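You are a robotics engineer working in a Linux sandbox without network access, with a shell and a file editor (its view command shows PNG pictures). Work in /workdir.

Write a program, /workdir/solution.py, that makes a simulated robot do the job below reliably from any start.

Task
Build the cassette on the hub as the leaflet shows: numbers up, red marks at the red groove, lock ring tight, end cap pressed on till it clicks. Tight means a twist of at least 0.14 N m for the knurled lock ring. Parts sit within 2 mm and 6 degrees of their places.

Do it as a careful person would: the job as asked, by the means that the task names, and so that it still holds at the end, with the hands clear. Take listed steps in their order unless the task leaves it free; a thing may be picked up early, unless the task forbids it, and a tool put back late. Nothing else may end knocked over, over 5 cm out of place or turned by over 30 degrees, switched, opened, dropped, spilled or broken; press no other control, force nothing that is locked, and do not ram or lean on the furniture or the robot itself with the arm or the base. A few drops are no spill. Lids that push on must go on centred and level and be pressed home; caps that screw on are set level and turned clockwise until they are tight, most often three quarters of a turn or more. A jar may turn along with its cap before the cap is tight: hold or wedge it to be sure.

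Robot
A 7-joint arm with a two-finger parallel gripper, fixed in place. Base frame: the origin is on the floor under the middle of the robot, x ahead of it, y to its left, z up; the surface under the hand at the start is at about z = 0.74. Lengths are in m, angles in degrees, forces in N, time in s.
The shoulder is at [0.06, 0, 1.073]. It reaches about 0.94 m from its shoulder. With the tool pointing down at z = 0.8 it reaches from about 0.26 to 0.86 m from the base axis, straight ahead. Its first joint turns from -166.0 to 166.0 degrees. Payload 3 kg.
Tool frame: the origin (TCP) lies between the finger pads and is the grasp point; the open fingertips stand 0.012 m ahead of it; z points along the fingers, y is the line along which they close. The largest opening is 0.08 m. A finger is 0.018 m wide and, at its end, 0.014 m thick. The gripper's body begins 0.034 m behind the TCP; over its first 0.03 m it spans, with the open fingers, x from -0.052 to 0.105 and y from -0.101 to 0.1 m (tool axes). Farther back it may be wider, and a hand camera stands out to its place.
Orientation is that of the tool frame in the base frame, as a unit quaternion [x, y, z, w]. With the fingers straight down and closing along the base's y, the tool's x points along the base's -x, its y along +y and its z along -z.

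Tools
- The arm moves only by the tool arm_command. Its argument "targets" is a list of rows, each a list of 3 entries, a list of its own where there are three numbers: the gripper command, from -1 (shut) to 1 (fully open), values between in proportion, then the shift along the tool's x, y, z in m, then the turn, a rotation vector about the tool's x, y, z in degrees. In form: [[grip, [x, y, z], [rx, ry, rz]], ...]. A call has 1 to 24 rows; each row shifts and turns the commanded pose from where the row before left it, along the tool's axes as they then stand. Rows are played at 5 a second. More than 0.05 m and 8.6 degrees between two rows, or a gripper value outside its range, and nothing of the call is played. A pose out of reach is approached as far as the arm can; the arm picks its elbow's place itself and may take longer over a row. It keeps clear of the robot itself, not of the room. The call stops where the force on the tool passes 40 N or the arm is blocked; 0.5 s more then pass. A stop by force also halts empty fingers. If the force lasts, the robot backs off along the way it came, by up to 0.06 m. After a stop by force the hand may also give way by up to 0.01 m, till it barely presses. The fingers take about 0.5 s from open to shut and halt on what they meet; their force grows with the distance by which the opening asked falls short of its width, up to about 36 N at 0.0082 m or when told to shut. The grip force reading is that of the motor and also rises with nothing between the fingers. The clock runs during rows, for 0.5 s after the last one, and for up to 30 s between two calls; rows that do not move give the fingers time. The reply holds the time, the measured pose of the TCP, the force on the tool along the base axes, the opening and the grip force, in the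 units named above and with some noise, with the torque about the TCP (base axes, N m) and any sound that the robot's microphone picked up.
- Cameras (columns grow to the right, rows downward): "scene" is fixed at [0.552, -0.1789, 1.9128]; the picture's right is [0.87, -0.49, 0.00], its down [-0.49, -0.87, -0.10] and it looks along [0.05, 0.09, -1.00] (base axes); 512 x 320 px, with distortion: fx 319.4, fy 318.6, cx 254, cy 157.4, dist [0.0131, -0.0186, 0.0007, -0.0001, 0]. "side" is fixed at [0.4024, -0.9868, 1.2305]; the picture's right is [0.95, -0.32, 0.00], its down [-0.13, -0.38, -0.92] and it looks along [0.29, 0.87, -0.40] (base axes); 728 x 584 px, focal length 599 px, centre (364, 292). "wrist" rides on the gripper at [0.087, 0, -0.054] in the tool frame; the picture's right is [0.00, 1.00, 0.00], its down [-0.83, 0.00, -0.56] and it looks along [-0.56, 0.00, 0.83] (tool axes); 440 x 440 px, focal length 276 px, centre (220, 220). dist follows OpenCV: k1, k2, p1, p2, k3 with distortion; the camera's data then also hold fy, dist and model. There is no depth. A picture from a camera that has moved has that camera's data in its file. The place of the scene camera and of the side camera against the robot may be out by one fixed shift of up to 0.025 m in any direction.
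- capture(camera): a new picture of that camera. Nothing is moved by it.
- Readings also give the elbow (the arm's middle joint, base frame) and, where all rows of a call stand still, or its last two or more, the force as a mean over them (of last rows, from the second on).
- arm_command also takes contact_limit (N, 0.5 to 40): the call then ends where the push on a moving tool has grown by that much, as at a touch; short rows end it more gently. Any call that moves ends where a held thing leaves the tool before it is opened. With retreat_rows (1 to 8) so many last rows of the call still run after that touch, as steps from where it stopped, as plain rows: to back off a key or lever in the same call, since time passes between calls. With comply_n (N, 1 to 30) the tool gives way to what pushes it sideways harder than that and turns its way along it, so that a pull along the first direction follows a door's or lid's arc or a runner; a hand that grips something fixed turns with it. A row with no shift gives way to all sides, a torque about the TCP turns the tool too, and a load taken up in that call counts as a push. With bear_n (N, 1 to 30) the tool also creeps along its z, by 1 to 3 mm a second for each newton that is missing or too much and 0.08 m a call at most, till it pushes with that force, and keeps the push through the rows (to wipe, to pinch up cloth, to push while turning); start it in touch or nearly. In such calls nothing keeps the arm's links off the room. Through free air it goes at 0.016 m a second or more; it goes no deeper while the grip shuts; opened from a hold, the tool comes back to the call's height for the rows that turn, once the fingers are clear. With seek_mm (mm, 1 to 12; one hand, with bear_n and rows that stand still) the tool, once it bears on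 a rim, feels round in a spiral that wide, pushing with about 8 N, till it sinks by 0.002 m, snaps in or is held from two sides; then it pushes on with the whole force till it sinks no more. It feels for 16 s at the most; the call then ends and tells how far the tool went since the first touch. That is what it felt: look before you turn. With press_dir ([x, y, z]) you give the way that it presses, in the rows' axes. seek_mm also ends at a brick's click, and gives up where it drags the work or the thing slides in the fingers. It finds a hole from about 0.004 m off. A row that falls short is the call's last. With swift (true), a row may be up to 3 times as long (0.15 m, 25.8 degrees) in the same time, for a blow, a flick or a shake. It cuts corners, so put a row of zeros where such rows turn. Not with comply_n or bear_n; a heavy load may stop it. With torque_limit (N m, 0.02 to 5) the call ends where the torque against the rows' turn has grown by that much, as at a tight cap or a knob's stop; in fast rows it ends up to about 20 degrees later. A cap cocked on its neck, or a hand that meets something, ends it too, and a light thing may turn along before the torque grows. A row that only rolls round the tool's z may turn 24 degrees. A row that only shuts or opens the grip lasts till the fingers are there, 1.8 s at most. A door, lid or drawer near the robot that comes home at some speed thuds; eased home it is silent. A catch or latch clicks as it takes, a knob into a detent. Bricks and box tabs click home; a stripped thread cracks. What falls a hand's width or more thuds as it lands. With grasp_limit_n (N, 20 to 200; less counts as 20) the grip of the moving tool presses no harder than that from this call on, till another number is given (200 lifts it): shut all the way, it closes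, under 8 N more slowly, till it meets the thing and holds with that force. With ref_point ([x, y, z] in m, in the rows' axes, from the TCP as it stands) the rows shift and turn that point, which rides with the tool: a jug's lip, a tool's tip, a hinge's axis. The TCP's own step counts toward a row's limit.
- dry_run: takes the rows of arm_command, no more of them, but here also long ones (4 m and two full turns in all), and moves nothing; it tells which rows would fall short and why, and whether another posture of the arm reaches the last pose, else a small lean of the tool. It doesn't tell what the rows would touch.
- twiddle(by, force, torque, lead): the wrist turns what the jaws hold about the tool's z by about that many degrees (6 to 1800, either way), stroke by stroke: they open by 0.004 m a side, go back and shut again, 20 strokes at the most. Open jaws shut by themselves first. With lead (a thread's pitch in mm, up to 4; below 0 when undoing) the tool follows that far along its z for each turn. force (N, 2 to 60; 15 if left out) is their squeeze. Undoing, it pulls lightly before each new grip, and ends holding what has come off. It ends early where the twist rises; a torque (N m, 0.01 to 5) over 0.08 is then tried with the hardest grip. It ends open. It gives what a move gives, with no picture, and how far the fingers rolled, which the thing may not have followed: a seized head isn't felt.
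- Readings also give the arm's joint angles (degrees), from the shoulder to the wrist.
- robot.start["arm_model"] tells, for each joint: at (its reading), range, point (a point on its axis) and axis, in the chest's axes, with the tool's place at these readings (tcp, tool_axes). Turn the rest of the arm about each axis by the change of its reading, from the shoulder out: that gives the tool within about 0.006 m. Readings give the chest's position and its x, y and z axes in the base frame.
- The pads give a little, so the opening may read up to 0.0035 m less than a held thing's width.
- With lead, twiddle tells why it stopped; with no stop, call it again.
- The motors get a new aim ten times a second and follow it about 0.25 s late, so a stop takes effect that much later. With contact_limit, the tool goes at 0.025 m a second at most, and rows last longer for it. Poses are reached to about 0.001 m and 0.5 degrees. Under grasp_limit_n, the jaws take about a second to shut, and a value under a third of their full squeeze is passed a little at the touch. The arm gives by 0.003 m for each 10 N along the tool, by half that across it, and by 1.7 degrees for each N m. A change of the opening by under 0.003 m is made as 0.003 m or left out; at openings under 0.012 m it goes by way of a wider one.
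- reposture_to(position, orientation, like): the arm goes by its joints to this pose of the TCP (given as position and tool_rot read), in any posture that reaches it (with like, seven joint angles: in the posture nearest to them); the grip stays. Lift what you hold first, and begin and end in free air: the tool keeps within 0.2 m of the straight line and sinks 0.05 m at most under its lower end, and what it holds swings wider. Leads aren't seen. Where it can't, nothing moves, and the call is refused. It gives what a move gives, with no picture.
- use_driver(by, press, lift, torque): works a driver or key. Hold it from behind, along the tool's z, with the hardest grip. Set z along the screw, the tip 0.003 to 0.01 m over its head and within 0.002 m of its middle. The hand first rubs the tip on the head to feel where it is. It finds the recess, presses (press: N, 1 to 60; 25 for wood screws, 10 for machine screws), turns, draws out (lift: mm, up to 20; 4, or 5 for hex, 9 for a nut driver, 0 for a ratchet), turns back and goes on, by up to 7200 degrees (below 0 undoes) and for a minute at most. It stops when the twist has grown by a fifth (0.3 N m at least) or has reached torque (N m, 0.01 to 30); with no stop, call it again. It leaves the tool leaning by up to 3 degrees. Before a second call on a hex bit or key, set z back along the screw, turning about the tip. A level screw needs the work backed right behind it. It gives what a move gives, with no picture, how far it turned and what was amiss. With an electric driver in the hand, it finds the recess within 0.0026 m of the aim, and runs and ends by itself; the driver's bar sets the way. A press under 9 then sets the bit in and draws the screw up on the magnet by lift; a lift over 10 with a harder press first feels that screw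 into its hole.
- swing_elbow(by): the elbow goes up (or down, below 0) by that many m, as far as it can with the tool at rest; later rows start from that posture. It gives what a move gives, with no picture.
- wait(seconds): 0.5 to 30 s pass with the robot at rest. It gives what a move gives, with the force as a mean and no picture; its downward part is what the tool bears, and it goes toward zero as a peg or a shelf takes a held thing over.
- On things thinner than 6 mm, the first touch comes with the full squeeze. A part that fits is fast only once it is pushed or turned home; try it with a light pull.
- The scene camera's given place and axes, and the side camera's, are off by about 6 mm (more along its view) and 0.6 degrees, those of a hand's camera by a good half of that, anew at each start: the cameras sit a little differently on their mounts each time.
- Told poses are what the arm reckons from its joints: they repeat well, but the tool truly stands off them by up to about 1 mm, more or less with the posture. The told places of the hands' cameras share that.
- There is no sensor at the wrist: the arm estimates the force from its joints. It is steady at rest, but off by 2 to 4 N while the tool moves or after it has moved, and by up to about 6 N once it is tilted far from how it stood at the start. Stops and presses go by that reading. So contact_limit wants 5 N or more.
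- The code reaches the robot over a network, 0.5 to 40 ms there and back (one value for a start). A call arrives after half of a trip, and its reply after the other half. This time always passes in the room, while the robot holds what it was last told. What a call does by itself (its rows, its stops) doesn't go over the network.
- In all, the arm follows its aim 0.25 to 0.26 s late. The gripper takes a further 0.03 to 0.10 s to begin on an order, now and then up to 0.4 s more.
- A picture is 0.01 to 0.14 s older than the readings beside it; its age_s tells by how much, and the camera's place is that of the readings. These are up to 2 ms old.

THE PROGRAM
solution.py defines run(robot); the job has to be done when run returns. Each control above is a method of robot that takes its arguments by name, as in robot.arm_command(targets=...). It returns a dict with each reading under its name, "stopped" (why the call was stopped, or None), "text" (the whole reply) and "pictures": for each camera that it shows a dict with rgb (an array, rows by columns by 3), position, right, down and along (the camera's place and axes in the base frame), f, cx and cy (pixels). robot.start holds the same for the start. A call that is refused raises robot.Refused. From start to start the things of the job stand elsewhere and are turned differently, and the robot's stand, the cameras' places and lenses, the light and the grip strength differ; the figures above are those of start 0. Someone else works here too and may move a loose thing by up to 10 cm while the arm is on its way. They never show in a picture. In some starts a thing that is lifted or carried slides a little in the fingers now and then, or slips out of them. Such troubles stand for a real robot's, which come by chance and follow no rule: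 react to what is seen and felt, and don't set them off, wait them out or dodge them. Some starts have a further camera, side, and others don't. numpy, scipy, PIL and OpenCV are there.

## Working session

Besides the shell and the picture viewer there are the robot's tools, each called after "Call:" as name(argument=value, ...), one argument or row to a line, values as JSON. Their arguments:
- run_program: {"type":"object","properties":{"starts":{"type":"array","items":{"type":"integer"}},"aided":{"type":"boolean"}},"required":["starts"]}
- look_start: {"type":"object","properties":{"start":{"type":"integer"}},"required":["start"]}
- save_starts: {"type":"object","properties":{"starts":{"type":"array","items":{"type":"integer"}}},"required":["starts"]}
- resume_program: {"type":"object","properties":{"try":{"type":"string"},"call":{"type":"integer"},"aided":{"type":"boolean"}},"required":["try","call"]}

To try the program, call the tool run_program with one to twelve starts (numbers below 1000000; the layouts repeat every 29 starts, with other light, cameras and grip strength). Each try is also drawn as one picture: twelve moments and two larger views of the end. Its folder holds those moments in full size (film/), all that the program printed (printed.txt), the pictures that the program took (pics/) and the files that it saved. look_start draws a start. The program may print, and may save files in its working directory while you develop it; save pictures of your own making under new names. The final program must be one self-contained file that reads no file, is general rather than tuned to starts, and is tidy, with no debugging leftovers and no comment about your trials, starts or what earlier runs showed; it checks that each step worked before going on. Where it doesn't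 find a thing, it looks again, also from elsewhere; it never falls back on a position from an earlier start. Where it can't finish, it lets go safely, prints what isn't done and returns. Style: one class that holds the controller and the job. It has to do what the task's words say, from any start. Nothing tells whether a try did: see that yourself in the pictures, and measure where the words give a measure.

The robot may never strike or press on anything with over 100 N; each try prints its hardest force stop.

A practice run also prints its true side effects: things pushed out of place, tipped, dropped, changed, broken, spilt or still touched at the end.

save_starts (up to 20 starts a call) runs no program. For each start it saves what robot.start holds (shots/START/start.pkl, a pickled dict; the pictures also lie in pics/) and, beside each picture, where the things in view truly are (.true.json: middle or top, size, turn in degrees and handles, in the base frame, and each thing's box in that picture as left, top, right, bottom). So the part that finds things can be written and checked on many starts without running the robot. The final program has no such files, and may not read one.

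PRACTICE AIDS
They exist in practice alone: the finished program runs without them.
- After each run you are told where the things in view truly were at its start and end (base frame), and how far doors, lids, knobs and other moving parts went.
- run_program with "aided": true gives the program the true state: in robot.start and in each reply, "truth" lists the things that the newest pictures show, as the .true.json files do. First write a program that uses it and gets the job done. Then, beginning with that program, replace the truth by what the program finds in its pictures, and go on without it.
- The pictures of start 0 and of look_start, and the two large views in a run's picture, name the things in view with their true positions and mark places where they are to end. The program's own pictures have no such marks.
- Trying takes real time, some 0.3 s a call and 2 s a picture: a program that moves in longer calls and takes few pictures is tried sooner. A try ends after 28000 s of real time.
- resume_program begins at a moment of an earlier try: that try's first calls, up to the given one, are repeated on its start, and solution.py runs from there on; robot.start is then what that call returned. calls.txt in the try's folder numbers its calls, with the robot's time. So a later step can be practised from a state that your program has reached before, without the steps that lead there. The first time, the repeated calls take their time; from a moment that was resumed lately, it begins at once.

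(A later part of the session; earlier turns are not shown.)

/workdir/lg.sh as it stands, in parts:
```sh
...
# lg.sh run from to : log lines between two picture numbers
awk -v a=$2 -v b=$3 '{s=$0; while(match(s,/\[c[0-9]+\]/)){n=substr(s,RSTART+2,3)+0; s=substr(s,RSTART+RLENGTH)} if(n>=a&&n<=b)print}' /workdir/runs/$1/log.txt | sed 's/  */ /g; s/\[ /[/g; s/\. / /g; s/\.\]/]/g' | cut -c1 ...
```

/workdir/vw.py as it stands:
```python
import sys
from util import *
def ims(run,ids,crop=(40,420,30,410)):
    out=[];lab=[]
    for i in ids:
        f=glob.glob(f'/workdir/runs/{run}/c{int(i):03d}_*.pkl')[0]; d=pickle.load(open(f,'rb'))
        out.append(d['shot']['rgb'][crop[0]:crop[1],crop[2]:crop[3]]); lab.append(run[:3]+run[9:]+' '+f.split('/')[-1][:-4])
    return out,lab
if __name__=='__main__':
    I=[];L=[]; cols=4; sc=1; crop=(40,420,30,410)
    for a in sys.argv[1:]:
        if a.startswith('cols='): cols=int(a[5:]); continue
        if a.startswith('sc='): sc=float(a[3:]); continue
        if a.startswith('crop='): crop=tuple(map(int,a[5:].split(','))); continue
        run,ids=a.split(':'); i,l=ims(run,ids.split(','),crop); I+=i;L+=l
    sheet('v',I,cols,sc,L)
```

View /workdir/runs/045_start127/film.png

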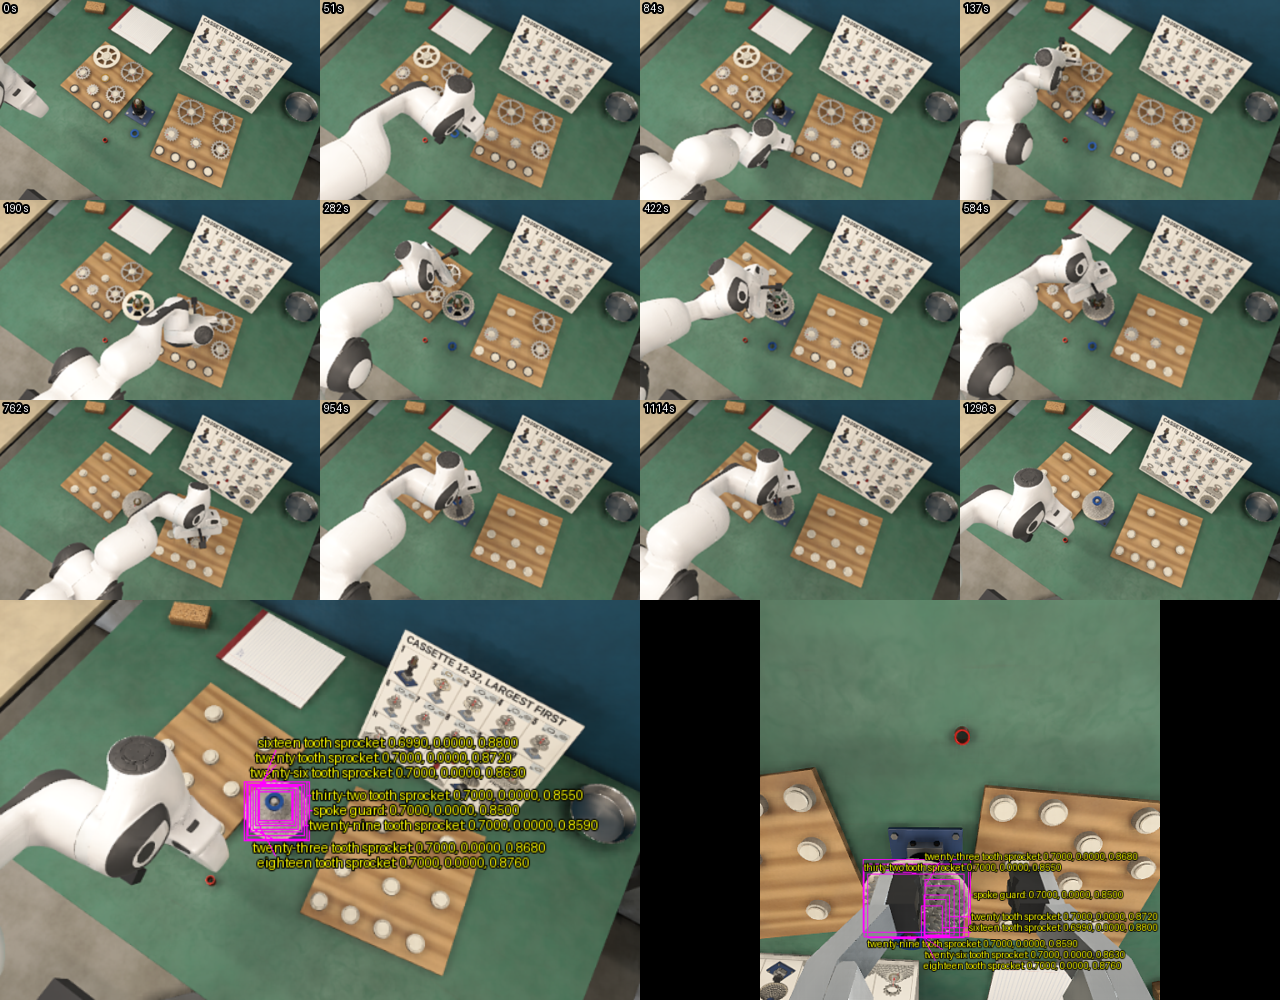

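```bash
cd /workdir && cat src/e_find.py; grep -h "^hub \|\] *hub \[" runs/03[6-9]_*/log.txt runs/04*/log.txt | grep groove | sed 's/.*hub \[//' | awk '{printf "%s ", $3}' | tr -d ']'
```

```text
# ---------------------------------------------------------------- finding things

def calibrate(pictures):
    """The camera's true mount, from where the fingers show in pictures with different openings."""
    views = [(Record(**{**vars(p), 'camera': CAMERA_MOUNT, 'free': np.pad(p.free[6:-6, 6:-6] | 1, 6)}),
              fingers_outline(p.opening)) for p in pictures]
    tries = CAMERA_MOUNT @ np.concatenate([around(shift(z=z), 10, 0.8) for z in range(-20, 21, 2)]) @ inv(CAMERA_MOUNT)
    scores = np.mean([agreements(picture, outline, tries) for picture, outline in views], 0)
    fingers = fit(views, tries[scores.argmax()], (5, 5, 5, 0.1, 0.1, 0.1))
    return inv(fingers) @ CAMERA_MOUNT, np.mean([agreement(*view, fingers) for view in views])


def edges_of(part, pose, picture):
    """The outline that a part shows in a picture."""
    if part.tube is None:
        return part.outline
    eye = apply(inv(pose), picture.camera[:3, 3])
    edges = tube_outline(*part.tube, eye)
    if part is LOCK_RING and eye[2] < -part.thickness:
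        thread = [circle(radius, -part.thickness) for radius in (14.6, part.tube[1])]
        return np.vstack([edges[norm(edges[:, :2], axis=1) > 15], *thread])
    return edges


def refine(pictures, part, pose, play, windows=(3, 2, 1.5)):
    return fit([(picture, edges_of(part, pose, picture)) for picture in pictures], pose, play, windows)


def match(pictures, part, pose):
    return np.mean([agreement(picture, edges_of(part, pose, picture), pose) for picture in pictures])


def candidates(picture, part, plane, reach, count, finest=0.8):
    """(score, pose) where the part's rim matches best on a pose's xy plane, within reach of its origin."""
    scale = max(0.8, finest, (picture.camera - plane)[2, 3] / picture.focal * 0.8)
    steps = np.arange(-reach - part.radius, reach + part.radius, scale)
    grid = np.dstack(np.broadcast_arrays(steps[None], steps[:, None], 0))
    pixels = project(picture, apply(plane, grid))
    grain = grain_of(sample(picture.tones, pixels)) * in_sight(picture, pixels)[..., None]
    half = int(part.radius / scale) + 2
    yaws = np.arange(8) * 45 / part.teeth if part.teeth else [0]
    scores = []
    for yaw in yaws:
        rim = turned(part.rim, [yaw])
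        column, row = (rim[:, :2] / scale + half).round().astype(int).T
        kernel = np.zeros((2 * half + 1, 2 * half + 1, 2), np.float32)
        np.add.at(kernel, (row, column), np.stack([rim[:, 4] ** 2 - rim[:, 3] ** 2, -2 * rim[:, 3] * rim[:, 4]], 1))
        scores.append(sum(cv2.filter2D(grain[..., i], -1, kernel[..., i], borderType=cv2.BORDER_CONSTANT)
                          for i in (0, 1)) / len(rim))
    best = np.max(scores, 0) * (norm(grid, axis=2) < reach)
    peaks = np.argwhere((best == cv2.dilate(best, np.ones((11, 11)))) & (best > 0.12))
    peaks = sorted(map(tuple, peaks), key=lambda peak: -best[peak])[:count]
    return [(best[peak], plane @ level(grid[peak], yaws[np.argmax([score[peak] for score in scores])]))
            for peak in peaks]


def mark_redness(picture, pose):
    """How red the place of a sprocket's mark shows."""
    return redness(tones_at(picture, pose, [[r, y, 0] for r in (19.3, 20.3) for y in (-0.5, 0.5)])).mean()


def shows_mark(picture, part, pose):
    return max(mark_redness(picture, pose @ turn(Z, 360 * tooth / part.teeth)) for tooth in range(part.teeth)) > 0.22


def turn_to_mark(picture, part, pose):
    """Among the turns that map the rim onto itself, the one that also fits the spokes and the red mark."""
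    angles = np.arange(part.teeth) * 360 / part.teeth if part.teeth else np.arange(0, 60, 1.5)
    poses = np.array([pose @ turn(Z, angle) for angle in angles])
    scores = agreement(picture, part.outline, poses)
    if part.teeth:
        scores += 3 * np.array([mark_redness(picture, each) for each in poses])
    return poses[scores.argmax()]


def has_colour(picture, part, pose, shown=slice(None)):
    if part is HUB:
        return np.mean(blueness(tones_at(picture, pose, circle(42, TABLE + 8 - HUB_RIM)[:, :3])) > 0.04) > 0.45
    band, inside, outside = (np.median(tones_at(picture, pose, circle(radius)[shown, :3]), 0)
                             for radius in (part.band, part.band - 7, part.radius + 4))
    return part.colour(band, max(inside.mean(), outside.mean(), 0.78 * picture.white))


def is_match(score, part, pose):
    """Whether a score is good enough; less will do down on the table, where the hub casts its shadow."""
    return score > part.least - 0.08 * (pose[2, 3] < BOARD + 6 or lean(pose) > 30 and pose[2, 3] < ON_PEG)


def find(picture, part, plane, reach):
    """Every sighting of the part lying on a pose's xy plane, within reach of its origin; the best first."""
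    found = []
    for _, pose in candidates(picture, part, plane, reach, part.count * 2 + 4):
        pose = fit([(picture, part.rim)], pose, (3, 3, 1, 0.01, 0.01, 3), (2, 1.5))
        if not part.round:
            pose = turn_to_mark(picture, part, pose)
        pose = refine([picture], part, pose, (2, 2, 1, 0.01, 0.01, 2), (1.5,))
        score = match([picture], part, pose)
        if is_match(score, part, pose) and has_colour(picture, part, pose):
            found.append(Record(part=part, pose=pose, score=score, picture=picture, upturned=False))
    return sorted(found, key=lambda seen: -seen.score)


def tilted(part, place, steepest):
    """Planes through a place at the tilts that a fallen part may have; closer together for a large part."""
    step = min(9, 430 / part.radius)
    return [shift(*place) @ turn((i, j, 0), step) for i in range(-11, 12) for j in range(-11, 12)
            if np.hypot(i, j) * step < steepest]


def hunches(picture, part, planes, reach, count):
    """Rough poses that a fallen part may have on or near the planes, the likeliest first."""
    poses, pixels = [], []
    found = [each for plane in planes for each in candidates(picture, part, plane, reach, count)]
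    for score, pose in sorted(found, key=lambda each: -each[0]):
        pixel = project(picture, pose[:3, 3])
        if score > (0.36 if part.round else 0.3) and all(norm(pixel - other) > 7 for other in pixels):
            poses.append(fit([(picture, part.rim)], pose, (3, 3, 5, 8, 8, 3)))
            pixels.append(pixel)
    return poses[:count]


def patches(picture, part, z):
    """The middle pixels of patches with the colour of the lock ring or end cap and about its size at this height."""
    coloured = part.colour(picture.tones, None) & (picture.free > 0)
    stats = cv2.connectedComponentsWithStats(coloured.astype(np.uint8))[2][1:]
    size = stats[:, 4] / (2 * part.radius * picture.focal / (picture.camera[2, 3] - z)) ** 2
    return [stats[i, :2] + (stats[i, 2:4] - 1) / 2 for i in np.argsort(abs(np.log(size / 0.7))) if 0.15 < size[i] < 3]


def tumbled(pictures, part, place):
    """Poses of the lock ring or end cap, pointing every way from where the pictures place its colour."""
    across, eyes = [], [picture.camera[:3, 3] for picture in pictures]
    for picture, eye in zip(pictures, eyes):
        rays = [on_plane(picture, pixel, place[2]) - eye for pixel in patches(picture, part, place[2])]
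        if not rays:
            return []
        ray = min(rays, key=lambda ray: norm(eye + ray - place))
        across.append(np.eye(3) - np.outer(ray, ray) / (ray @ ray))
    middle = np.linalg.solve(sum(across) + 1e-6 * np.eye(3), sum(each @ eye for each, eye in zip(across, eyes)))
    return [level(middle, yaw) @ turn(Y, tilt) @ shift(z=part.thickness / 2)
            for tilt in range(0, 181 if part is LOCK_RING else 91, 18)
            for yaw in np.arange(0, 360, 20 / (np.sin(np.radians(tilt)) + 0.01))]


def settle(pictures, part, place, spread=0):
    """The part's pose at any tilt, near a place or up to spread over or under it, from close pictures."""
    def merit(pose):
        """Upside down, the lock ring shows the edges of an upright one too, so that case is given the edge."""
        coloured = any(has_colour(picture, part, pose) for picture in pictures)
        return match(pictures, part, pose) * coloured + 0.08 * (lean(pose) > 120)

    play, windows = (3, 3, 4, 8, 8, 3), (5, 4, 3, 2, 1.5)
    poses = [level(place)] + [refine(pictures, part, refine(pictures, part, pose, play, (7, 6, 5)), play, windows)
                              for pose in (tumbled(pictures, part, place) if part.tall else [])]
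    for lifts, steepest in (((-7, 7), 41), (np.arange(-spread - 8, spread + 9, 8), 66)):
        for picture in pictures:
            ray = (place - picture.camera[:3, 3]) / (place - picture.camera[:3, 3])[2] if not spread else Z
            found = [each for z in lifts for plane in tilted(part, place + ray * z, steepest)
                     for each in candidates(picture, part, plane, 14, 1, part.radius / 42)]
            for _, pose in sorted(found, key=lambda each: -each[0])[:4]:
                pose = fit([(picture, part.rim)], pose, play, (4, 3, 2))
                pose = refine([picture], part, pose if part.round else turn_to_mark(picture, part, pose), play)
                poses.append(refine(pictures, part, pose, play, windows))
        if max(map(merit, poses)) > part.least + 0.08:
            break
    return max(poses, key=merit)


def is_toppled(seen):
    return seen.upturned or seen.part.tall and lean(seen.pose) > 45


def pitch_to_right(seen, held):
    """The hand's pitch at which a part that has this pose in the tool stands the right way up."""
    return pitch_for(held[:3, 2] * (-1 if seen.upturned else 1))


def sort_out(sightings, apart=22):
    """Gives each place to the part that matches it best, the best first."""
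    kept = []
    for seen in sorted(sightings, key=lambda seen: -seen.score - 0.3 * (not seen.part.round)):
        if all(norm(seen.pose[:2, 3] - other.pose[:2, 3]) > apart for other in kept):
            kept.append(seen)
    return kept


def hub_in(picture, hub, part=None, reach=1.8):
    """The hub as this picture places it: the arm's own errors differ a little from posture to posture."""
    hub = best_pose(picture, hub_outline(picture, hub, part), around(hub, reach, 0.3))
    return fit([(picture, hub_outline(picture, hub, part))], hub, (2, 2, 0.05, 0.01, 0.01, 0.01), (1.5, 1, 1))


def shows_seated(picture, part, hub, top):
    """Whether the part shows level and centred on the hub, at the height of its seat."""
    seat = (hub_in(picture, hub) if top < 0 else hub) @ shift(z=top)
    eye, outline = apply(inv(seat), picture.camera[:3, 3]), edges_of(part, seat, picture)
    shown = slice(None)
    if top < 0 and part.round:
        shown = past_body(circle(part.band), eye, -top)
        if shown.sum() < 16 or part is SPACER and mark_redness(picture, seat @ shift(z=-part.thickness)) > 0.28:
            return False
        outline = outline[past_body(outline, eye, -top) & (norm(outline[:, :2], axis=1) > part.band)]
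    tries = [around(seat @ turn(Z, angle), 1.2, 0.3) for angle in (range(0, 60, 2) if part is GUARD else [0])]
    pose = fit([(picture, outline)], best_pose(picture, outline, tries), (1.5, 1.5, 1 if part.round else 4, 0.5, 0.5, 2))
    off, score = (inv(seat) @ pose)[:3, 3], agreement(picture, outline, pose)
    print('    seat', off.round(1), turn_vector(inv(seat) @ pose).round(1), 'sc %.2f' % score, has_colour(picture, part, pose, shown))  #D
    centred = norm(off[:2]) < (1.6 if top < 1 else 2.6) and -3.5 < off[2] < 2.2
    return score > (0.42 if part.round else 0.31) and centred and has_colour(picture, part, pose, shown)


def groove_angle(picture, hub):
    """The heading of the red groove on the side of the splined body that faces the camera, and how red it is."""
    angles = heading(picture.camera[:3, 3] - hub[:3, 3]) + np.arange(-70, 70.1, 0.5)
    wall = np.array([circle(16.3, z, angles=angles)[:, :3] for z in np.arange(-30, -4)]) + hub[:3, 3]
    red = np.median(redness(sample(picture.tones, project(picture, wall))), 0)
    groove = (red > (red.max() + np.median(red)) / 2) & (abs(angles - angles[red.argmax()]) < 30)
    return angles[groove].mean(), red.max() - np.median(red)


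def hue_of(tones):
    return tones / (tones.mean(-1, keepdims=True) + 1e-3)


def bare(picture, points, table_hue):
    """Which of the points show as bare table."""
    pixels = project(picture, points)
    return (norm(hue_of(sample(picture.tones, pixels)) - table_hue, axis=-1) < 0.11) & in_sight(picture, pixels)
890.4 890.1 889.73 890.06 889.83 890.76 888.89 889.69 890.32 889.29 889.91 889.67 890.16 889.75 889.74 890.2 889.61 889.98 889.51 889.51 889.3 889.97 890.41 889.61 889.69 889.62 889.67 889.15 890.01 889.91 889.42 889.25 890.52 889.47 889.48 889.47 889.54 889.38 891.68 889.73 889.97 889.3 889.6 890.34 891.28 890.09 889.4 
```

```bash
cd /workdir && cat src/b_pic.py src/c_out.py; for s in 127 133 124; do head -8 runs/045_start$s/log.txt | grep -E "cal|hub" | sed 's/  */ /g' | cut -c1-200; done
```

```text
# ---------------------------------------------------------------- pictures

CAMERA_MOUNT = shift(86.6, 0, -54.2) @ turn(Y, -34.22) @ turn(Z, 90)

# One finger in the tool's axes, with y counted from its pad: the blocks that hide the view, and its clear edges.
FINGER_BLOCKS = [np.array([[x, y, z] for x in (-10, 10) for y in (-1.5, 15.5) for z in (-7, 12.5)]),
                 np.array([[x, y, z] for x in (-11, 11) for y, z in ((7, -5), (17, -5), (8, -34), (35, -34))])]
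FINGER_EDGES = np.array([[8.8, 2.0, 9.6, 9.14, 13.0, 9.71], [8.7, 9.24, 8.51, 8.9, 9.2, -3.95],
                         [8.63, 14.39, 8.44, 8.98, 14.35, -4.01], [7.99, 7.93, -5.64, -6.5, 7.92, -5.61],
                         [-8.27, 6.49, -5.53, -8.04, 0.82, -5.5], [8.96, 16.38, -6.78, 9.91, 22.78, -17.88],
                         [9.17, 8.59, -7.15, 9.98, 16.43, -20.4], [-9.22, 8.7, -7.12, -9.62, 13.9, -16.44]])


def make_picture(shot, tool, opening, mount=CAMERA_MOUNT):
    """A wrist picture, placed by the tool's reading and the camera's calibrated mount."""
    tones = cv2.GaussianBlur(np.sqrt(shot['rgb'].astype(np.float32)), (0, 0), 0.7)
    picture = Record(tones=tones, opening=opening, tool=tool, camera=tool @ mount, focal=shot['f'],
                     centre=np.array([shot['cx'], shot['cy']]), white=np.percentile(tones, 99.5))
    free = np.zeros(tones.shape[:2], np.uint8)
    free[3:-3, 3:-3] = 1
    for side in (1, -1):
        for block in FINGER_BLOCKS:
            corners = project(picture, apply(tool, (block + Y * opening / 2) * [1, side, 1]))
            cv2.fillConvexPoly(free, cv2.convexHull(corners.round().astype(np.int32)), 0)
    picture.free = free
    return picture


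def project(picture, points):
    seen = apply(inv(picture.camera), points)
    return seen[..., :2] / np.maximum(seen[..., 2:], 1) * picture.focal + picture.centre


def on_plane(picture, pixel, z):
    """The point at height z that a pixel shows."""
    ray = picture.camera[:3, :3] @ [*(np.asarray(pixel) - picture.centre) / picture.focal, 1]
    return picture.camera[:3, 3] + ray * (z - picture.camera[2, 3]) / ray[2]


def in_line(picture, pose, z):
    """The point at height z on the line of sight to a pose."""
    return on_plane(picture, project(picture, pose[:3, 3]), z)


def middle_of(picture, z):
    """The level plane at height z, from the point in the middle of the picture."""
    return level(on_plane(picture, picture.centre, z))


def sample(image, pixels, mode=cv2.INTER_LINEAR):
    grid = pixels.reshape(-1, pixels.shape[-2], 2).astype(np.float32)
    return cv2.remap(image, grid, None, mode).reshape(pixels.shape[:-1] + image.shape[2:])


def in_sight(picture, pixels):
    return sample(picture.free, pixels, cv2.INTER_NEAREST) > 0


def grain_of(tones):
    """For each pixel, twice the direction of its edge as a vector that is long where the edge is clear."""
    dx, dy = (cv2.Sobel(tones, cv2.CV_32F, *order, scale=1 / 8) for order in ((1, 0), (0, 1)))
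    xx, xy, yy = (cv2.GaussianBlur((a * b).sum(2), (0, 0), 0.6) for a, b in ((dx, dx), (dx, dy), (dy, dy)))
    return np.dstack([xx - yy, 2 * xy]) / (xx + yy + 0.15)[..., None]


def outline_pixels(picture, outline, poses):
    """Where an outline shows at one or many poses, and its normals there."""
    rotation, place = np.swapaxes(poses[..., :3, :3], -1, -2), poses[..., None, :3, 3]
    points = outline[:, :3] @ rotation + place
    pixels = project(picture, points)
    along = project(picture, points + 0.1 * outline[:, 3:] @ rotation) - pixels
    along /= norm(along, axis=-1, keepdims=True) + 1e-9
    return points, pixels, along[..., ::-1] * [1, -1]


def agreement(picture, outline, poses):
    """How well the picture's edges run along an outline at each pose: 0 by chance, 1 at best."""
    if not hasattr(picture, 'grain'):
        picture.grain = grain_of(picture.tones)
    _, pixels, normals = outline_pixels(picture, outline, np.asarray(poses))
    grain, seen = sample(picture.grain, pixels), in_sight(picture, pixels)
    nx, ny = normals[..., 0], normals[..., 1]
    match = grain[..., 0] * (nx * nx - ny * ny) + grain[..., 1] * 2 * nx * ny
    return (match * seen).sum(-1) / np.maximum(seen.sum(-1), 0.5 * len(outline))


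def agreements(picture, outline, poses):
    return np.concatenate([agreement(picture, outline, poses[i:i + 1000]) for i in range(0, len(poses), 1000)])


def best_pose(picture, outline, poses):
    poses = np.reshape(poses, (-1, 4, 4))
    return poses[agreements(picture, outline, poses).argmax()]


def around(pose, reach, step):
    """The pose shifted over a level grid."""
    steps = np.arange(-reach, reach + step / 2, step)
    return np.array([shift(x, y) for x in steps for y in steps]) @ pose


def nearest_edges(picture, pixels, normals, window):
    """The distance along each normal to the likeliest edge within the window, and its weight."""
    steps = np.arange(-window - 1, window + 1.01, 0.5)
    profile = sample(picture.tones, pixels[:, None] + normals[:, None] * steps[:, None], cv2.INTER_CUBIC)
    slope = norm(profile[:, 2:] - profile[:, :-2], axis=2)
    before, here, after, steps = slope[:, :-2], slope[:, 1:-1], slope[:, 2:], steps[2:-2]
    merit = here * (here >= after) * (here > before) * np.exp(-0.5 * (steps / window) ** 2)
    pick = np.arange(len(pixels)), merit.argmax(1)
    bend = np.minimum(before[pick] - 2 * here[pick] + after[pick], -1e-6)
    found = (merit[pick] > 0.3) & in_sight(picture, pixels)
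    distance = steps[pick[1]] + 0.25 * (before[pick] - after[pick]) / bend
    return distance * found, np.minimum(here[pick], 1) * found


def fit(views, pose, play, windows=(3, 2, 1.5)):
    """Refines a pose on the edges of (picture, outline) pairs.

    play says how far it may be off along, and about, its own axes.
    """
    start, change = pose, np.zeros(6)
    axes = np.kron(np.eye(2), pose[:3, :3])
    stiffness = axes @ np.diag(0.5 / np.square(play)) @ axes.T
    scale = np.array([1, 1, 1, *np.radians([1, 1, 1])])
    for window in windows:
        slopes, gaps, weights = [], [], []
        for picture, outline in views:
            points, pixels, normals = outline_pixels(picture, outline, pose)
            gap, weight = nearest_edges(picture, pixels, normals, window)
            slope = np.stack([((project(picture, points + 0.1 * axis) - pixels) * normals).sum(1) * 10
                              for axis in (X, Y, Z)], 1)
            slopes.append(np.hstack([slope, np.cross(points - pose[:3, 3], slope)]) * scale)
            gaps.append(gap)
            weights.append(weight)
        slope, gap, weight = np.vstack(slopes), np.concatenate(gaps), np.concatenate(weights) ** 2
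        gap = gap + slope @ change
        for softness in (2, 1, 0.6, 0.4, 0.4, 0.4):
            trust = weight / (1 + ((gap - slope @ change) / softness) ** 2)
            change = np.linalg.solve(slope.T * trust @ slope + stiffness, slope.T * trust @ gap)
        pose = pose_of(turn(change[3:])[:3, :3] @ start[:3, :3], start[:3, 3] + change[:3])
    return pose


# ---------------------------------------------------------------- outlines: rows of a point and the edge's direction

def circle(radius, z=0.0, count=40, angles=None):
    a = np.radians(np.linspace(0, 360, count, endpoint=False) if angles is None else angles)
    return np.stack([radius * np.cos(a), radius * np.sin(a), 0 * a + z, -np.sin(a), np.cos(a), 0 * a], 1)


def segment(start, end, count):
    way = np.subtract(end, start)
    return np.hstack([np.linspace(start, end, count), np.tile(way / norm(way), (count, 1))])


def turned(outline, angles):
    """Copies of an outline, turned about z by each of the angles."""
    return np.vstack([apply(turn(Z, a), np.reshape(outline, (-1, 3))).reshape(-1, 6) for a in angles])


def windows_outline(inner, outer, half_spoke):
    """The six windows between the spokes."""
    count = int((outer - inner) / 4) + 1
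    sides = [segment((inner + 1.6, y, 0), (outer - 2, y, 0), count) for y in (half_spoke, -half_spoke)]
    arcs = [circle(inner, angles=(22, 30, 38)), circle(outer, angles=np.linspace(14, 46, 6))]
    return turned(np.vstack(sides + arcs), range(0, 360, 60))


def teeth_outline(teeth, tip):
    tooth = [[tip, 0, 0, 0, 1, 0], [tip - 1, 1.85, 0, -0.91, 0.41, 0], [tip - 1, -1.85, 0, 0.91, 0.41, 0],
             [tip - 4, 3.35, 0, -0.9, 0.44, 0], [tip - 4, -3.35, 0, 0.9, 0.44, 0],
             *circle(tip - 5.6, angles=[180 / teeth])]
    return turned(np.array(tooth), 90 + 360 * np.arange(teeth) / teeth)


def fingers_outline(opening):
    finger = np.vstack([segment(edge[:3], edge[3:], 6) for edge in FINGER_EDGES])
    finger[:, 1] += opening / 2
    return np.vstack([finger, finger * [1, -1, 1, 1, -1, 1]])


def crossing(outline, eye, z):
    """Where the lines from an outline's points to the eye pass the height z."""
    points = outline[:, :3]
    return (points + (eye - points) * ((z - points[:, 2]) / (eye[2] - points[:, 2]))[:, None])[:, :2]


def past_body(outline, eye, depth):
    """Which points of a part that sits so deep on the hub are not hidden by the splined body."""
    return np.all([norm(crossing(outline, eye, z), axis=1) > 16.6 for z in np.linspace(0.1, depth, 6)], 0)


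def flanks(radius, low, high, eye):
    """The two straight edges that an upright cylinder shows to an eye beside it."""
    if norm(eye[:2]) < 2.5 * radius:
        return np.zeros((0, 6))
    spread = np.degrees(np.arccos(radius / norm(eye[:2])))
    return turned(segment((radius, 0, low), (radius, 0, high), int((high - low) / 2) + 2),
                  heading(eye) + np.array([spread, -spread]))


def tube_outline(outer, inner, height, eye):
    """The edges of a tube under z = 0; of a low one only those that stand against the background."""
    near, far = (0, -height) if eye[2] > -height / 2 else (-height, 0)
    rim, bore = circle(outer, far), circle(inner, far)
    wall_shows, bore_shows = rim[:, :2] @ eye[:2] > outer ** 2, bore[:, :2] @ eye[:2] < inner ** 2
    edges = [rim[wall_shows], bore[bore_shows & (norm(crossing(bore, eye, near), axis=1) < inner)]]
    if height < 5:
        return np.vstack(edges + [circle(outer, near)[~wall_shows], circle(inner, near)[~bore_shows]])
    return np.vstack([edges[0], circle(outer, near), circle(inner, near), flanks(outer, 1 - height, -1, eye)])


def hub_outline(picture, hub, part=None):
    """What shows of the hub's rim, shoulder and axle; through the bore alone where a part is over them."""
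    eye = apply(inv(hub), picture.camera[:3, 3])
    low = np.vstack([circle(14.65, 0, 48), circle(16.15, 0, 48), circle(9.05, 2.2, 32)])
    for radius, z in [(9.7, 2.6)] + [(7.7, z) for z in np.linspace(2.8, 14.5, 8)]:
        low = low[(low[:, 2] > z - 0.5) | (norm(crossing(low, eye, z), axis=1) > radius)]
    chamfer = circle(7.3, 13.1, 24)
    edges = np.vstack([low, circle(6.05, 14.8, 24), chamfer[norm(crossing(chamfer, eye, 14.8), axis=1) > 6.7],
                       flanks(7.3, 5, 12.5, eye)])
    if part is not None:
        middle = apply(inv(hub), part[:3, 3])
        for z in (middle[2], middle[2] - 2):
            edges = edges[(edges[:, 2] > z + 1) | (norm(crossing(edges, eye, z) - middle[:2], axis=1) < 16)]
    return edges


# ---------------------------------------------------------------- colours, from tones that are roots of the pixel values

def redness(tones):
    return (tones[..., 0] - tones[..., 1:].max(-1)) / (tones.mean(-1) + 2)


def blueness(tones):
    return (tones[..., 2] - tones[..., :2].max(-1)) / (tones.mean(-1) + 2)


def yellowness(tones):
    return (tones[..., :2].min(-1) - tones[..., 2]) / (tones.mean(-1) + 2)


def tones_at(picture, pose, points):
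    return sample(picture.tones, project(picture, apply(pose, points)))
 [c000] [c001] [c002] [c003] [c004]cal [-2.21 3.93 4.23] [-0.01 0.09 0.23] 0.87
 [c005] [c006] [c007] [c008]hub [700.67 0.27 891.68] groove 179.9 red 0.59 [0.59, 0.75, 0.78, 0.77]
 [c000] [c001] [c002] [c003] [c004]cal [3.79 0.15 7.2 ] [-0.05 0.01 0.03] 0.87
 [c005] [c006] [c007] [c008]hub [600.18 -49.38 891.28] groove 180.3 red 0.61 [0.83, 0.78, 0.81, 0.8]
 [c000] [c001] [c002] [c003] [c004]cal [ 0.01 -0.46 -1.04] [ 0. -0.04 -0.21] 0.86
 [c005] [c006] [c007] [c008]hub [600.09 -50.11 889.47] groove 179.8 red 0.60 [0.83, 0.78, 0.8, 0.78]
```

```bash
cd /workdir && cat dbg.py | head -50; for s in 124 125 126 127 128 129 130 131 132 133 134 135; do echo "$s $(grep -o 'hub \[.*groove' runs/045_start$s/log.txt | head -1 | awk '{print $(NF-1)}') | $(grep -o 'seat .*' runs/045_start$s/log.txt | sed 's/  */ /g; s/\[ /[/g; s/ \]/]/g' | awk '{printf "%s ", $4}' | tr -d ']')"; done; for s in 124 127 133; do echo $s hover z: $(grep -o 'hover \[[^]]*\]' runs/045_start$s/log.txt | sed 's/\[ */[/' | awk '{printf "%s ", $4}' | tr -d ']'); done
```

```text
from util import *
from lib import *
np.set_printoptions(precision=2,suppress=True,linewidth=200)
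def pic(run,i):
    f=glob.glob(f'/workdir/runs/{run}/c{int(i):03d}_*.pkl')[0]; d=pickle.load(open(f,'rb'))
    sh=d['shot']; tool=d['tool'] if 'tool' in d else pose_of(Rotation.from_matrix(np.array([sh['right'],sh['down'],sh['along']]).T).as_matrix(),1000*np.array(sh['position']))@inv(CAMERA_MOUNT)
    p=make_picture(sh,tool,d['opening'],d['mount']); p.d=d; return p
def draw(p,outline,pose,im=None,k=2,col=(0,255,0)):
    im=cv2.resize(p.d['shot']['rgb'],None,fx=k,fy=k,interpolation=cv2.INTER_CUBIC) if im is None else im
    for u in outline_pixels(p,outline,pose)[1]: cv2.circle(im,tuple((((u+.5)*k-.5)*16).round().astype(int)),16,col,-1,cv2.LINE_AA,4)
    return im
124 889.47] | -0.5 -0. -0.4 0.3 0. 0.4 0. 0.8 0.2 1. 0.6 0.7 0.6 0.9 -0.1 0.9 0.2 -0.2 -0.2 0.8 
125 889.54] | -0.4 0. -0.3 0.8 0.1 1.1 0.2 1.2 0.5 1.3 1.1 1.3 0.2 1.1 -0.3 1.9 -0.4 -0.9 -0.3 1. 
126 889.38] | -1.3 0.3 -0.9 0.4 -0.3 0.6 -0.5 0.7 -0.4 0.4 -0.4 0.8 0. 1.2 -1. 1.4 -0.9 -1.6 -1.3 0.3 
127 891.68] | -2.8 -0.5 -3.1 -0.7 -1.7 -0.3 -2.4 -0.2 -1.7 -0.3 -1.5 -0.6 -2. 0.2 -2.2 -0.9 -2.9 1.6 -0. 
128 889.73] | -0.4 0.2 -0.3 0.1 -0.1 0.4 0.1 0.2 -0.1 -0.1 0.5 0.3 0.4 0.5 1.1 0.5 1.4 -0.5 0.8 -0.3 -0.4 -0.6 -0.9 -0.6 0.6 
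129 889.97] | -1.4 0.2 -1.2 0.1 -1. -0. -0.8 0.2 -0.2 0.8 0.2 0.8 0. 0.8 -0.7 0.6 -0.6 -1.5 -1.1 0.5 
130 ] | -1.6 0.4 0.1 0.5 -1.3 0.7 -0.4 1.1 -0.6 0.8 -0.1 0.6 -0.9 1.7 -0.9 1.3 -1.2 -1.2 -0.8 0.8 
131 ] | -1.2 0.7 -0.8 0.7 -0.4 0.8 -0.4 0.4 -0. 0.5 -0. 1.5 -0.4 1.7 -0.7 1.6 -0.3 -1. -0.5 0.9 
132 890.34] | -0.8 0.1 -0.5 0.1 0.2 0.5 0. 0.5 0.1 0.8 0.6 1. 0.1 1. -0.3 1. 0.3 0.7 0. -1.1 -1.5 
133 891.28] | -1.7 -0.3 -1.2 0.2 -0.8 0.1 -1.1 0.3 -0.9 0.8 -0.4 0.5 1.6 0.2 -1.2 0.6 -1.2 -1.7 -1.1 -0.4 
134 890.09] | -1.7 0.2 -1.3 0.4 -0.7 0.4 -0.8 0.6 -0.4 0.8 0.2 1.1 -0.4 0.8 -1.4 0.9 -1. 2.2 -1.6 3.6 3.2 -0.5 -1. 0.4 
135 ] | -1. 0. -0.6 0.6 -0. 0.7 0. 0.3 0.4 0.9 0.2 1. 0.1 1.1 -0. 1.4 -0.3 -0.9 -0.6 
124 hover z: 753. 765.9 765.6 765.5 766.5 765.5 766. 765.4 766.1 765.2 766.4 765.2 766.5 765.3 766.4 765.6 766.3 765.1 767.7 753.5 759.3
127 hover z: 753.4 766.4 767.2 765.8 767.4 765.4 767.9 766.9 766.2 766.4 765.2 766.9 765.2 766.6 765.3 766.3 765.4 766.9 765.9 767.6 753. 759.3
133 hover z: 754.1 760.1 767.2 767.1 766.7 766.9 766.8 767.8 767.4 767.1 766.5 767.9 766.1 767.6 766.2 767.3 766.5 767.9 766.3 768.4 752.9 760.3
```

```bash
cd /workdir && awk '/^\* lock/,/^\* end/' runs/045_start126/log.txt | sed 's/  */ /g' | cut -c1-190 | head -60; grep -B6 -A6 "passed its limit" runs/045_start135/log.txt | sed 's/  */ /g' | cut -c1-170; grep -B4 -A8 "shut on nothing" runs/045_start130/log.txt | sed 's/  */ /g' | cut -c1-170
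```

```text
* lock ring 669.0
 [c155] hunches [(934, 47, 754, 0.55)]
 [c156] STOP stopped in row 4: the force on the tool passed its limit at 40 N (the readi [882.2 -6.6 834.4] [1.2, 0.2, 1.1]
 [c157] INSPECT [934. 47. 754.] -> [934.2 46.8 754. ] lean 0 sc 0.01 False
 [c158] hunches [(642, -43, 754, 0.55), (996, -37, 754, 0.55)]
 [c159] [c160] INSPECT [642. -43. 754.] -> [642.4 -43.5 754. ] lean 0 sc 0.08 False
 STOP stopped in row 4: the force on the tool passed its limit at 40 N (the readi [941.2 8.2 902.8] [2.0, 0.0, 1.5]
 STOP stopped in row 3: the force on the tool passed its limit at 40 N (the readi [946.9 7.5 904.9] [0.7, 0.6, 2.3]
 [c161] STOP stopped in row 4: the force on the tool passed its limit at 50 N (the readi [941.7 -83.6 860.8] [0.7, 2.8, -10.2]
 SHORT [ -9. 57. 6. 52. -2. 38. -184.] clock: 758.5
position: [0.9408, -0.0838, 1.0017]
tool_rot: [0.959, -0.019, 0.282, -0.008]
ft_force: [1.0, 1.3, 2.3]
ft_torque: [-0.06, 0.32, -0.13]
opening: 0.0801
finger_force: 0.0
joint angles: [-9.1, 56.9, 6.2, 52.4, -1.6, 38.3, -184.0]
elbow: [0.3671, -0.0401, 1.1771]
joints allow a turn about t
 [c162] INSPECT [996. -37. 754.] -> [995.6 -36.9 754. ] lean 0 sc 0.02 False
 [c163] hunches [(961, -116, 754, 0.55), (960, -105, 733, 0.32)]
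 [c164] [c165] INSPECT [ 961. -116. 754.] -> [ 963.3 -125.6 753.4] lean 56 sc 0.38 True
 [c166] hunches [(1004, -135, 744, 0.59), (995, -135, 754, 0.55)]
 [c167] [c168] INSPECT [1004. -135. 744.] -> [ 958. -138.7 796.4] lean 13 sc 0.44 True
 [c169] [c170] INSPECT [ 995. -135. 754.] -> [ 995.1 -135.1 754. ] lean 0 sc 0.03 False
 [c171] hunches [(1000, -140, 746, 0.61), (991, -139, 754, 0.55)]
 [c172] [c173] INSPECT [1000. -140. 746.] -> [ 998.7 -147.2 758.8] lean 29 sc 0.16 True
 [c174] [c175] INSPECT [ 991. -139. 754.] -> [ 991.3 -138.8 754. ] lean 0 sc 0.04 False
 grip lock ring cost 0.46 depth 7.0 room 32 63.2 yaw -45 pitch -0
 [c176] [c177] hover [447.8 3.7 753.4] d [-0.7 0.2 0.3] [-0.4 0.1 0.7] lean 0.0 sc 0.84 0.82
 down [-0. 0.6 -0.5] F [1.2, 1.0, 0.8]
 op 37.7 42.8
 [c178] held [ 0.5 0.5 -1.3] [-0. -0.6 0. ] sc [0.88 0.88] op 37.1
 [c179] held [ 0.2 0.2 -0.1] [ 0.1 -0.1 0. ] sc [0.85 0.85] op 37.1
 axis [-0.1 -0.1]
 ring at [ 0. -0. 14.6] [-1.2, 0.4, 3.5]
 tw [ 0.4 0.4 10.9] 360.0
 tw [-0. 0. 10.5] 360.0
 tw [0.4 0.2 9.3] 360.0
 tw [-0.2 0. 8.2] 360.0
 tw [0.2 0. 8. ] 360.0
 STOP the twist at the wrist rose to the torque asked for [599.3 -50.4 902.9] [0.6, 1.1, 0.6]
 tw [ 0.1 -0.1 8.5] 332.0
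 STOP the twist at the wrist rose to the torque asked for [599.1 -50.3 904.3] [1.2, 0.2, 0.3]
 tw [-0.1 0. 9.9] 0.0
 [c180] seat [ 0.2 0.1 -1.3] [-0.1 -0.2 0. ] sc 0.75 True
* end cap 1118.2
 [c128] held [ 0. -0. -0.3] [ 0.2 -0.5 0. ] sc [0.83 0.83] op 41.7
 sight [-0.1 -0.1 25.9] [ 0. 0.6 -0.3] hub [-0.1 0.1] q 0.77 e [-0. 0.3 -0. ] F [-2.2, -0.1, 1.5]
 [c129] held [-0.1 0. 0.6] [-0.1 0.9 0. ] sc [0.76 0.76] op 41.7
 sight [-0.1 -0. 6.5] [-0.4 -0.7 0.1] hub [-0.1 0.1] q 0.73 e [ 0.2 0. -0.1] F [-0.9, -0.4, 1.6]
 [c130] held [ 0. 0. -0.4] [-0.2 -0.9 -0. ] sc [0.78 0.79] op 41.7
 sight [ 0.3 0.1 -2.2] [ 0.6 0.6 -0.1] hub [-0.1 0.1] q 0.79 e [-0.3 0. 0.4] F [-1.6, 1.5, 3.6]
 STOP stopped in row 1: the force on the tool passed its limit at 40 N (the readi [ 602.2 -101.4 891.6] [-0.8, 1.5, 0.3]
 [c131] seat [ 0.4 -0. 1.1] [-0. 0. 0.] sc 0.69 True
* 16T sprocket 592.1
 grip 16T sprocket cost 1.77 depth 11.0 room 18 17.1 yaw -94 pitch 30
 [c132] [c133] hover [ 502.8 -207.9 764.5] d [-0.1 -0.7 -3.1] [ 0.3 -0. -0. ] lean 0.0 sc 0.76 0.70
 down [-0.1 -0.2 0.5] F [-0.4, 0.5, 2.1]
 op 65.9 43.8
finger_force: 0.0
joint angles: [51.8, 81.7, -89.6, 108.0, 82.4, 87.2, 118.7]
elbow: [0.3181, 0.195, 1.118]
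out of reach, approached as far
 STOP the grip shut on nothing [ 649.3 -147.7 900.1] [0.4, 0.8, -0.4]
 tw [-1.3 2.4 5.8] 340.0
 STOP the twist at the wrist rose to the torque asked for [ 650.4 -149.7 904.3] [0.7, 1.4, -0.1]
 tw [-0.2 0.4 10. ] 28.0
 STOP the twist at the wrist rose to the torque asked for [ 650.1 -150.3 904.3] [1.1, 2.0, 0.0]
 tw [-0.5 -0.2 10. ] 0.0
 [c163] seat [ 0.5 0.4 -0.8] [-0.1 -0. 0. ] sc 0.77 True
* end cap 909.6
 [c164] hunches [(509, -99, 763, 0.87)]
```

```bash
cd /workdir && grep -m2 stock runs/045_start126/log.txt | sed 's/.*stock//' | cut -c1-900; python3 vw.py 045_start126:155,156,157,161,162,166 cols=3 sc=1; grep -B14 -A2 "shut on nothing" runs/045_start130/log.txt | sed 's/  */ /g' | cut -c1-170
```

```text
 [('spo', 670, 319, 0.94), ('23T', 519, 152, 0.81), ('32T', 611, -243, 0.8), ('29T', 664, 153, 0.78), ('16T', 470, -255, 0.76), ('14T', 479, 262, 0.75), ('26T', 687, -379, 0.75), ('12T', 520, -359, 0.75), ('18T', 528, 362, 0.74), ('20T', 577, -453, 0.72), ('loc', 497, 0, 0.94), ('spa', 378, -273, 0.93), ('spa', 468, -478, 0.93), ('spa', 408, -342, 0.93), ('spa', 423, 196, 0.92), ('spa', 438, -410, 0.91), ('spa', 416, 121, 0.9), ('end', 540, -94, 0.87), ('spa', 436, 341, 0.86), ('gol', 563, 248, 0.81), ('loc', 934, -155, 0.47)]
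elbow: [0.319, 0.1952, 1.1131]
out of reach, approached as far a
 tw [-0.4 0.1 6.6] 360.0
 tw [-0.4 -0.5 8.1] 360.0
 SHORT [ 52. 82. -90. 108. 82. 87. 119.] clock: 836.4
position: [0.6502, -0.1499, 0.9026]
tool_rot: [0.999, 0.046, 0.001, -0.002]
ft_force: [0.0, 1.4, 0.1]
ft_torque: [-0.14, 0.14, 0.0]
opening: 0.0573
finger_force: 0.0
joint angles: [51.8, 81.7, -89.6, 108.0, 82.4, 87.2, 118.7]
elbow: [0.3181, 0.195, 1.118]
out of reach, approached as far
 STOP the grip shut on nothing [ 649.3 -147.7 900.1] [0.4, 0.8, -0.4]
 tw [-1.3 2.4 5.8] 340.0
 STOP the twist at the wrist rose to the torque asked for [ 650.4 -149.7 904.3] [0.7, 1.4, -0.1]
```

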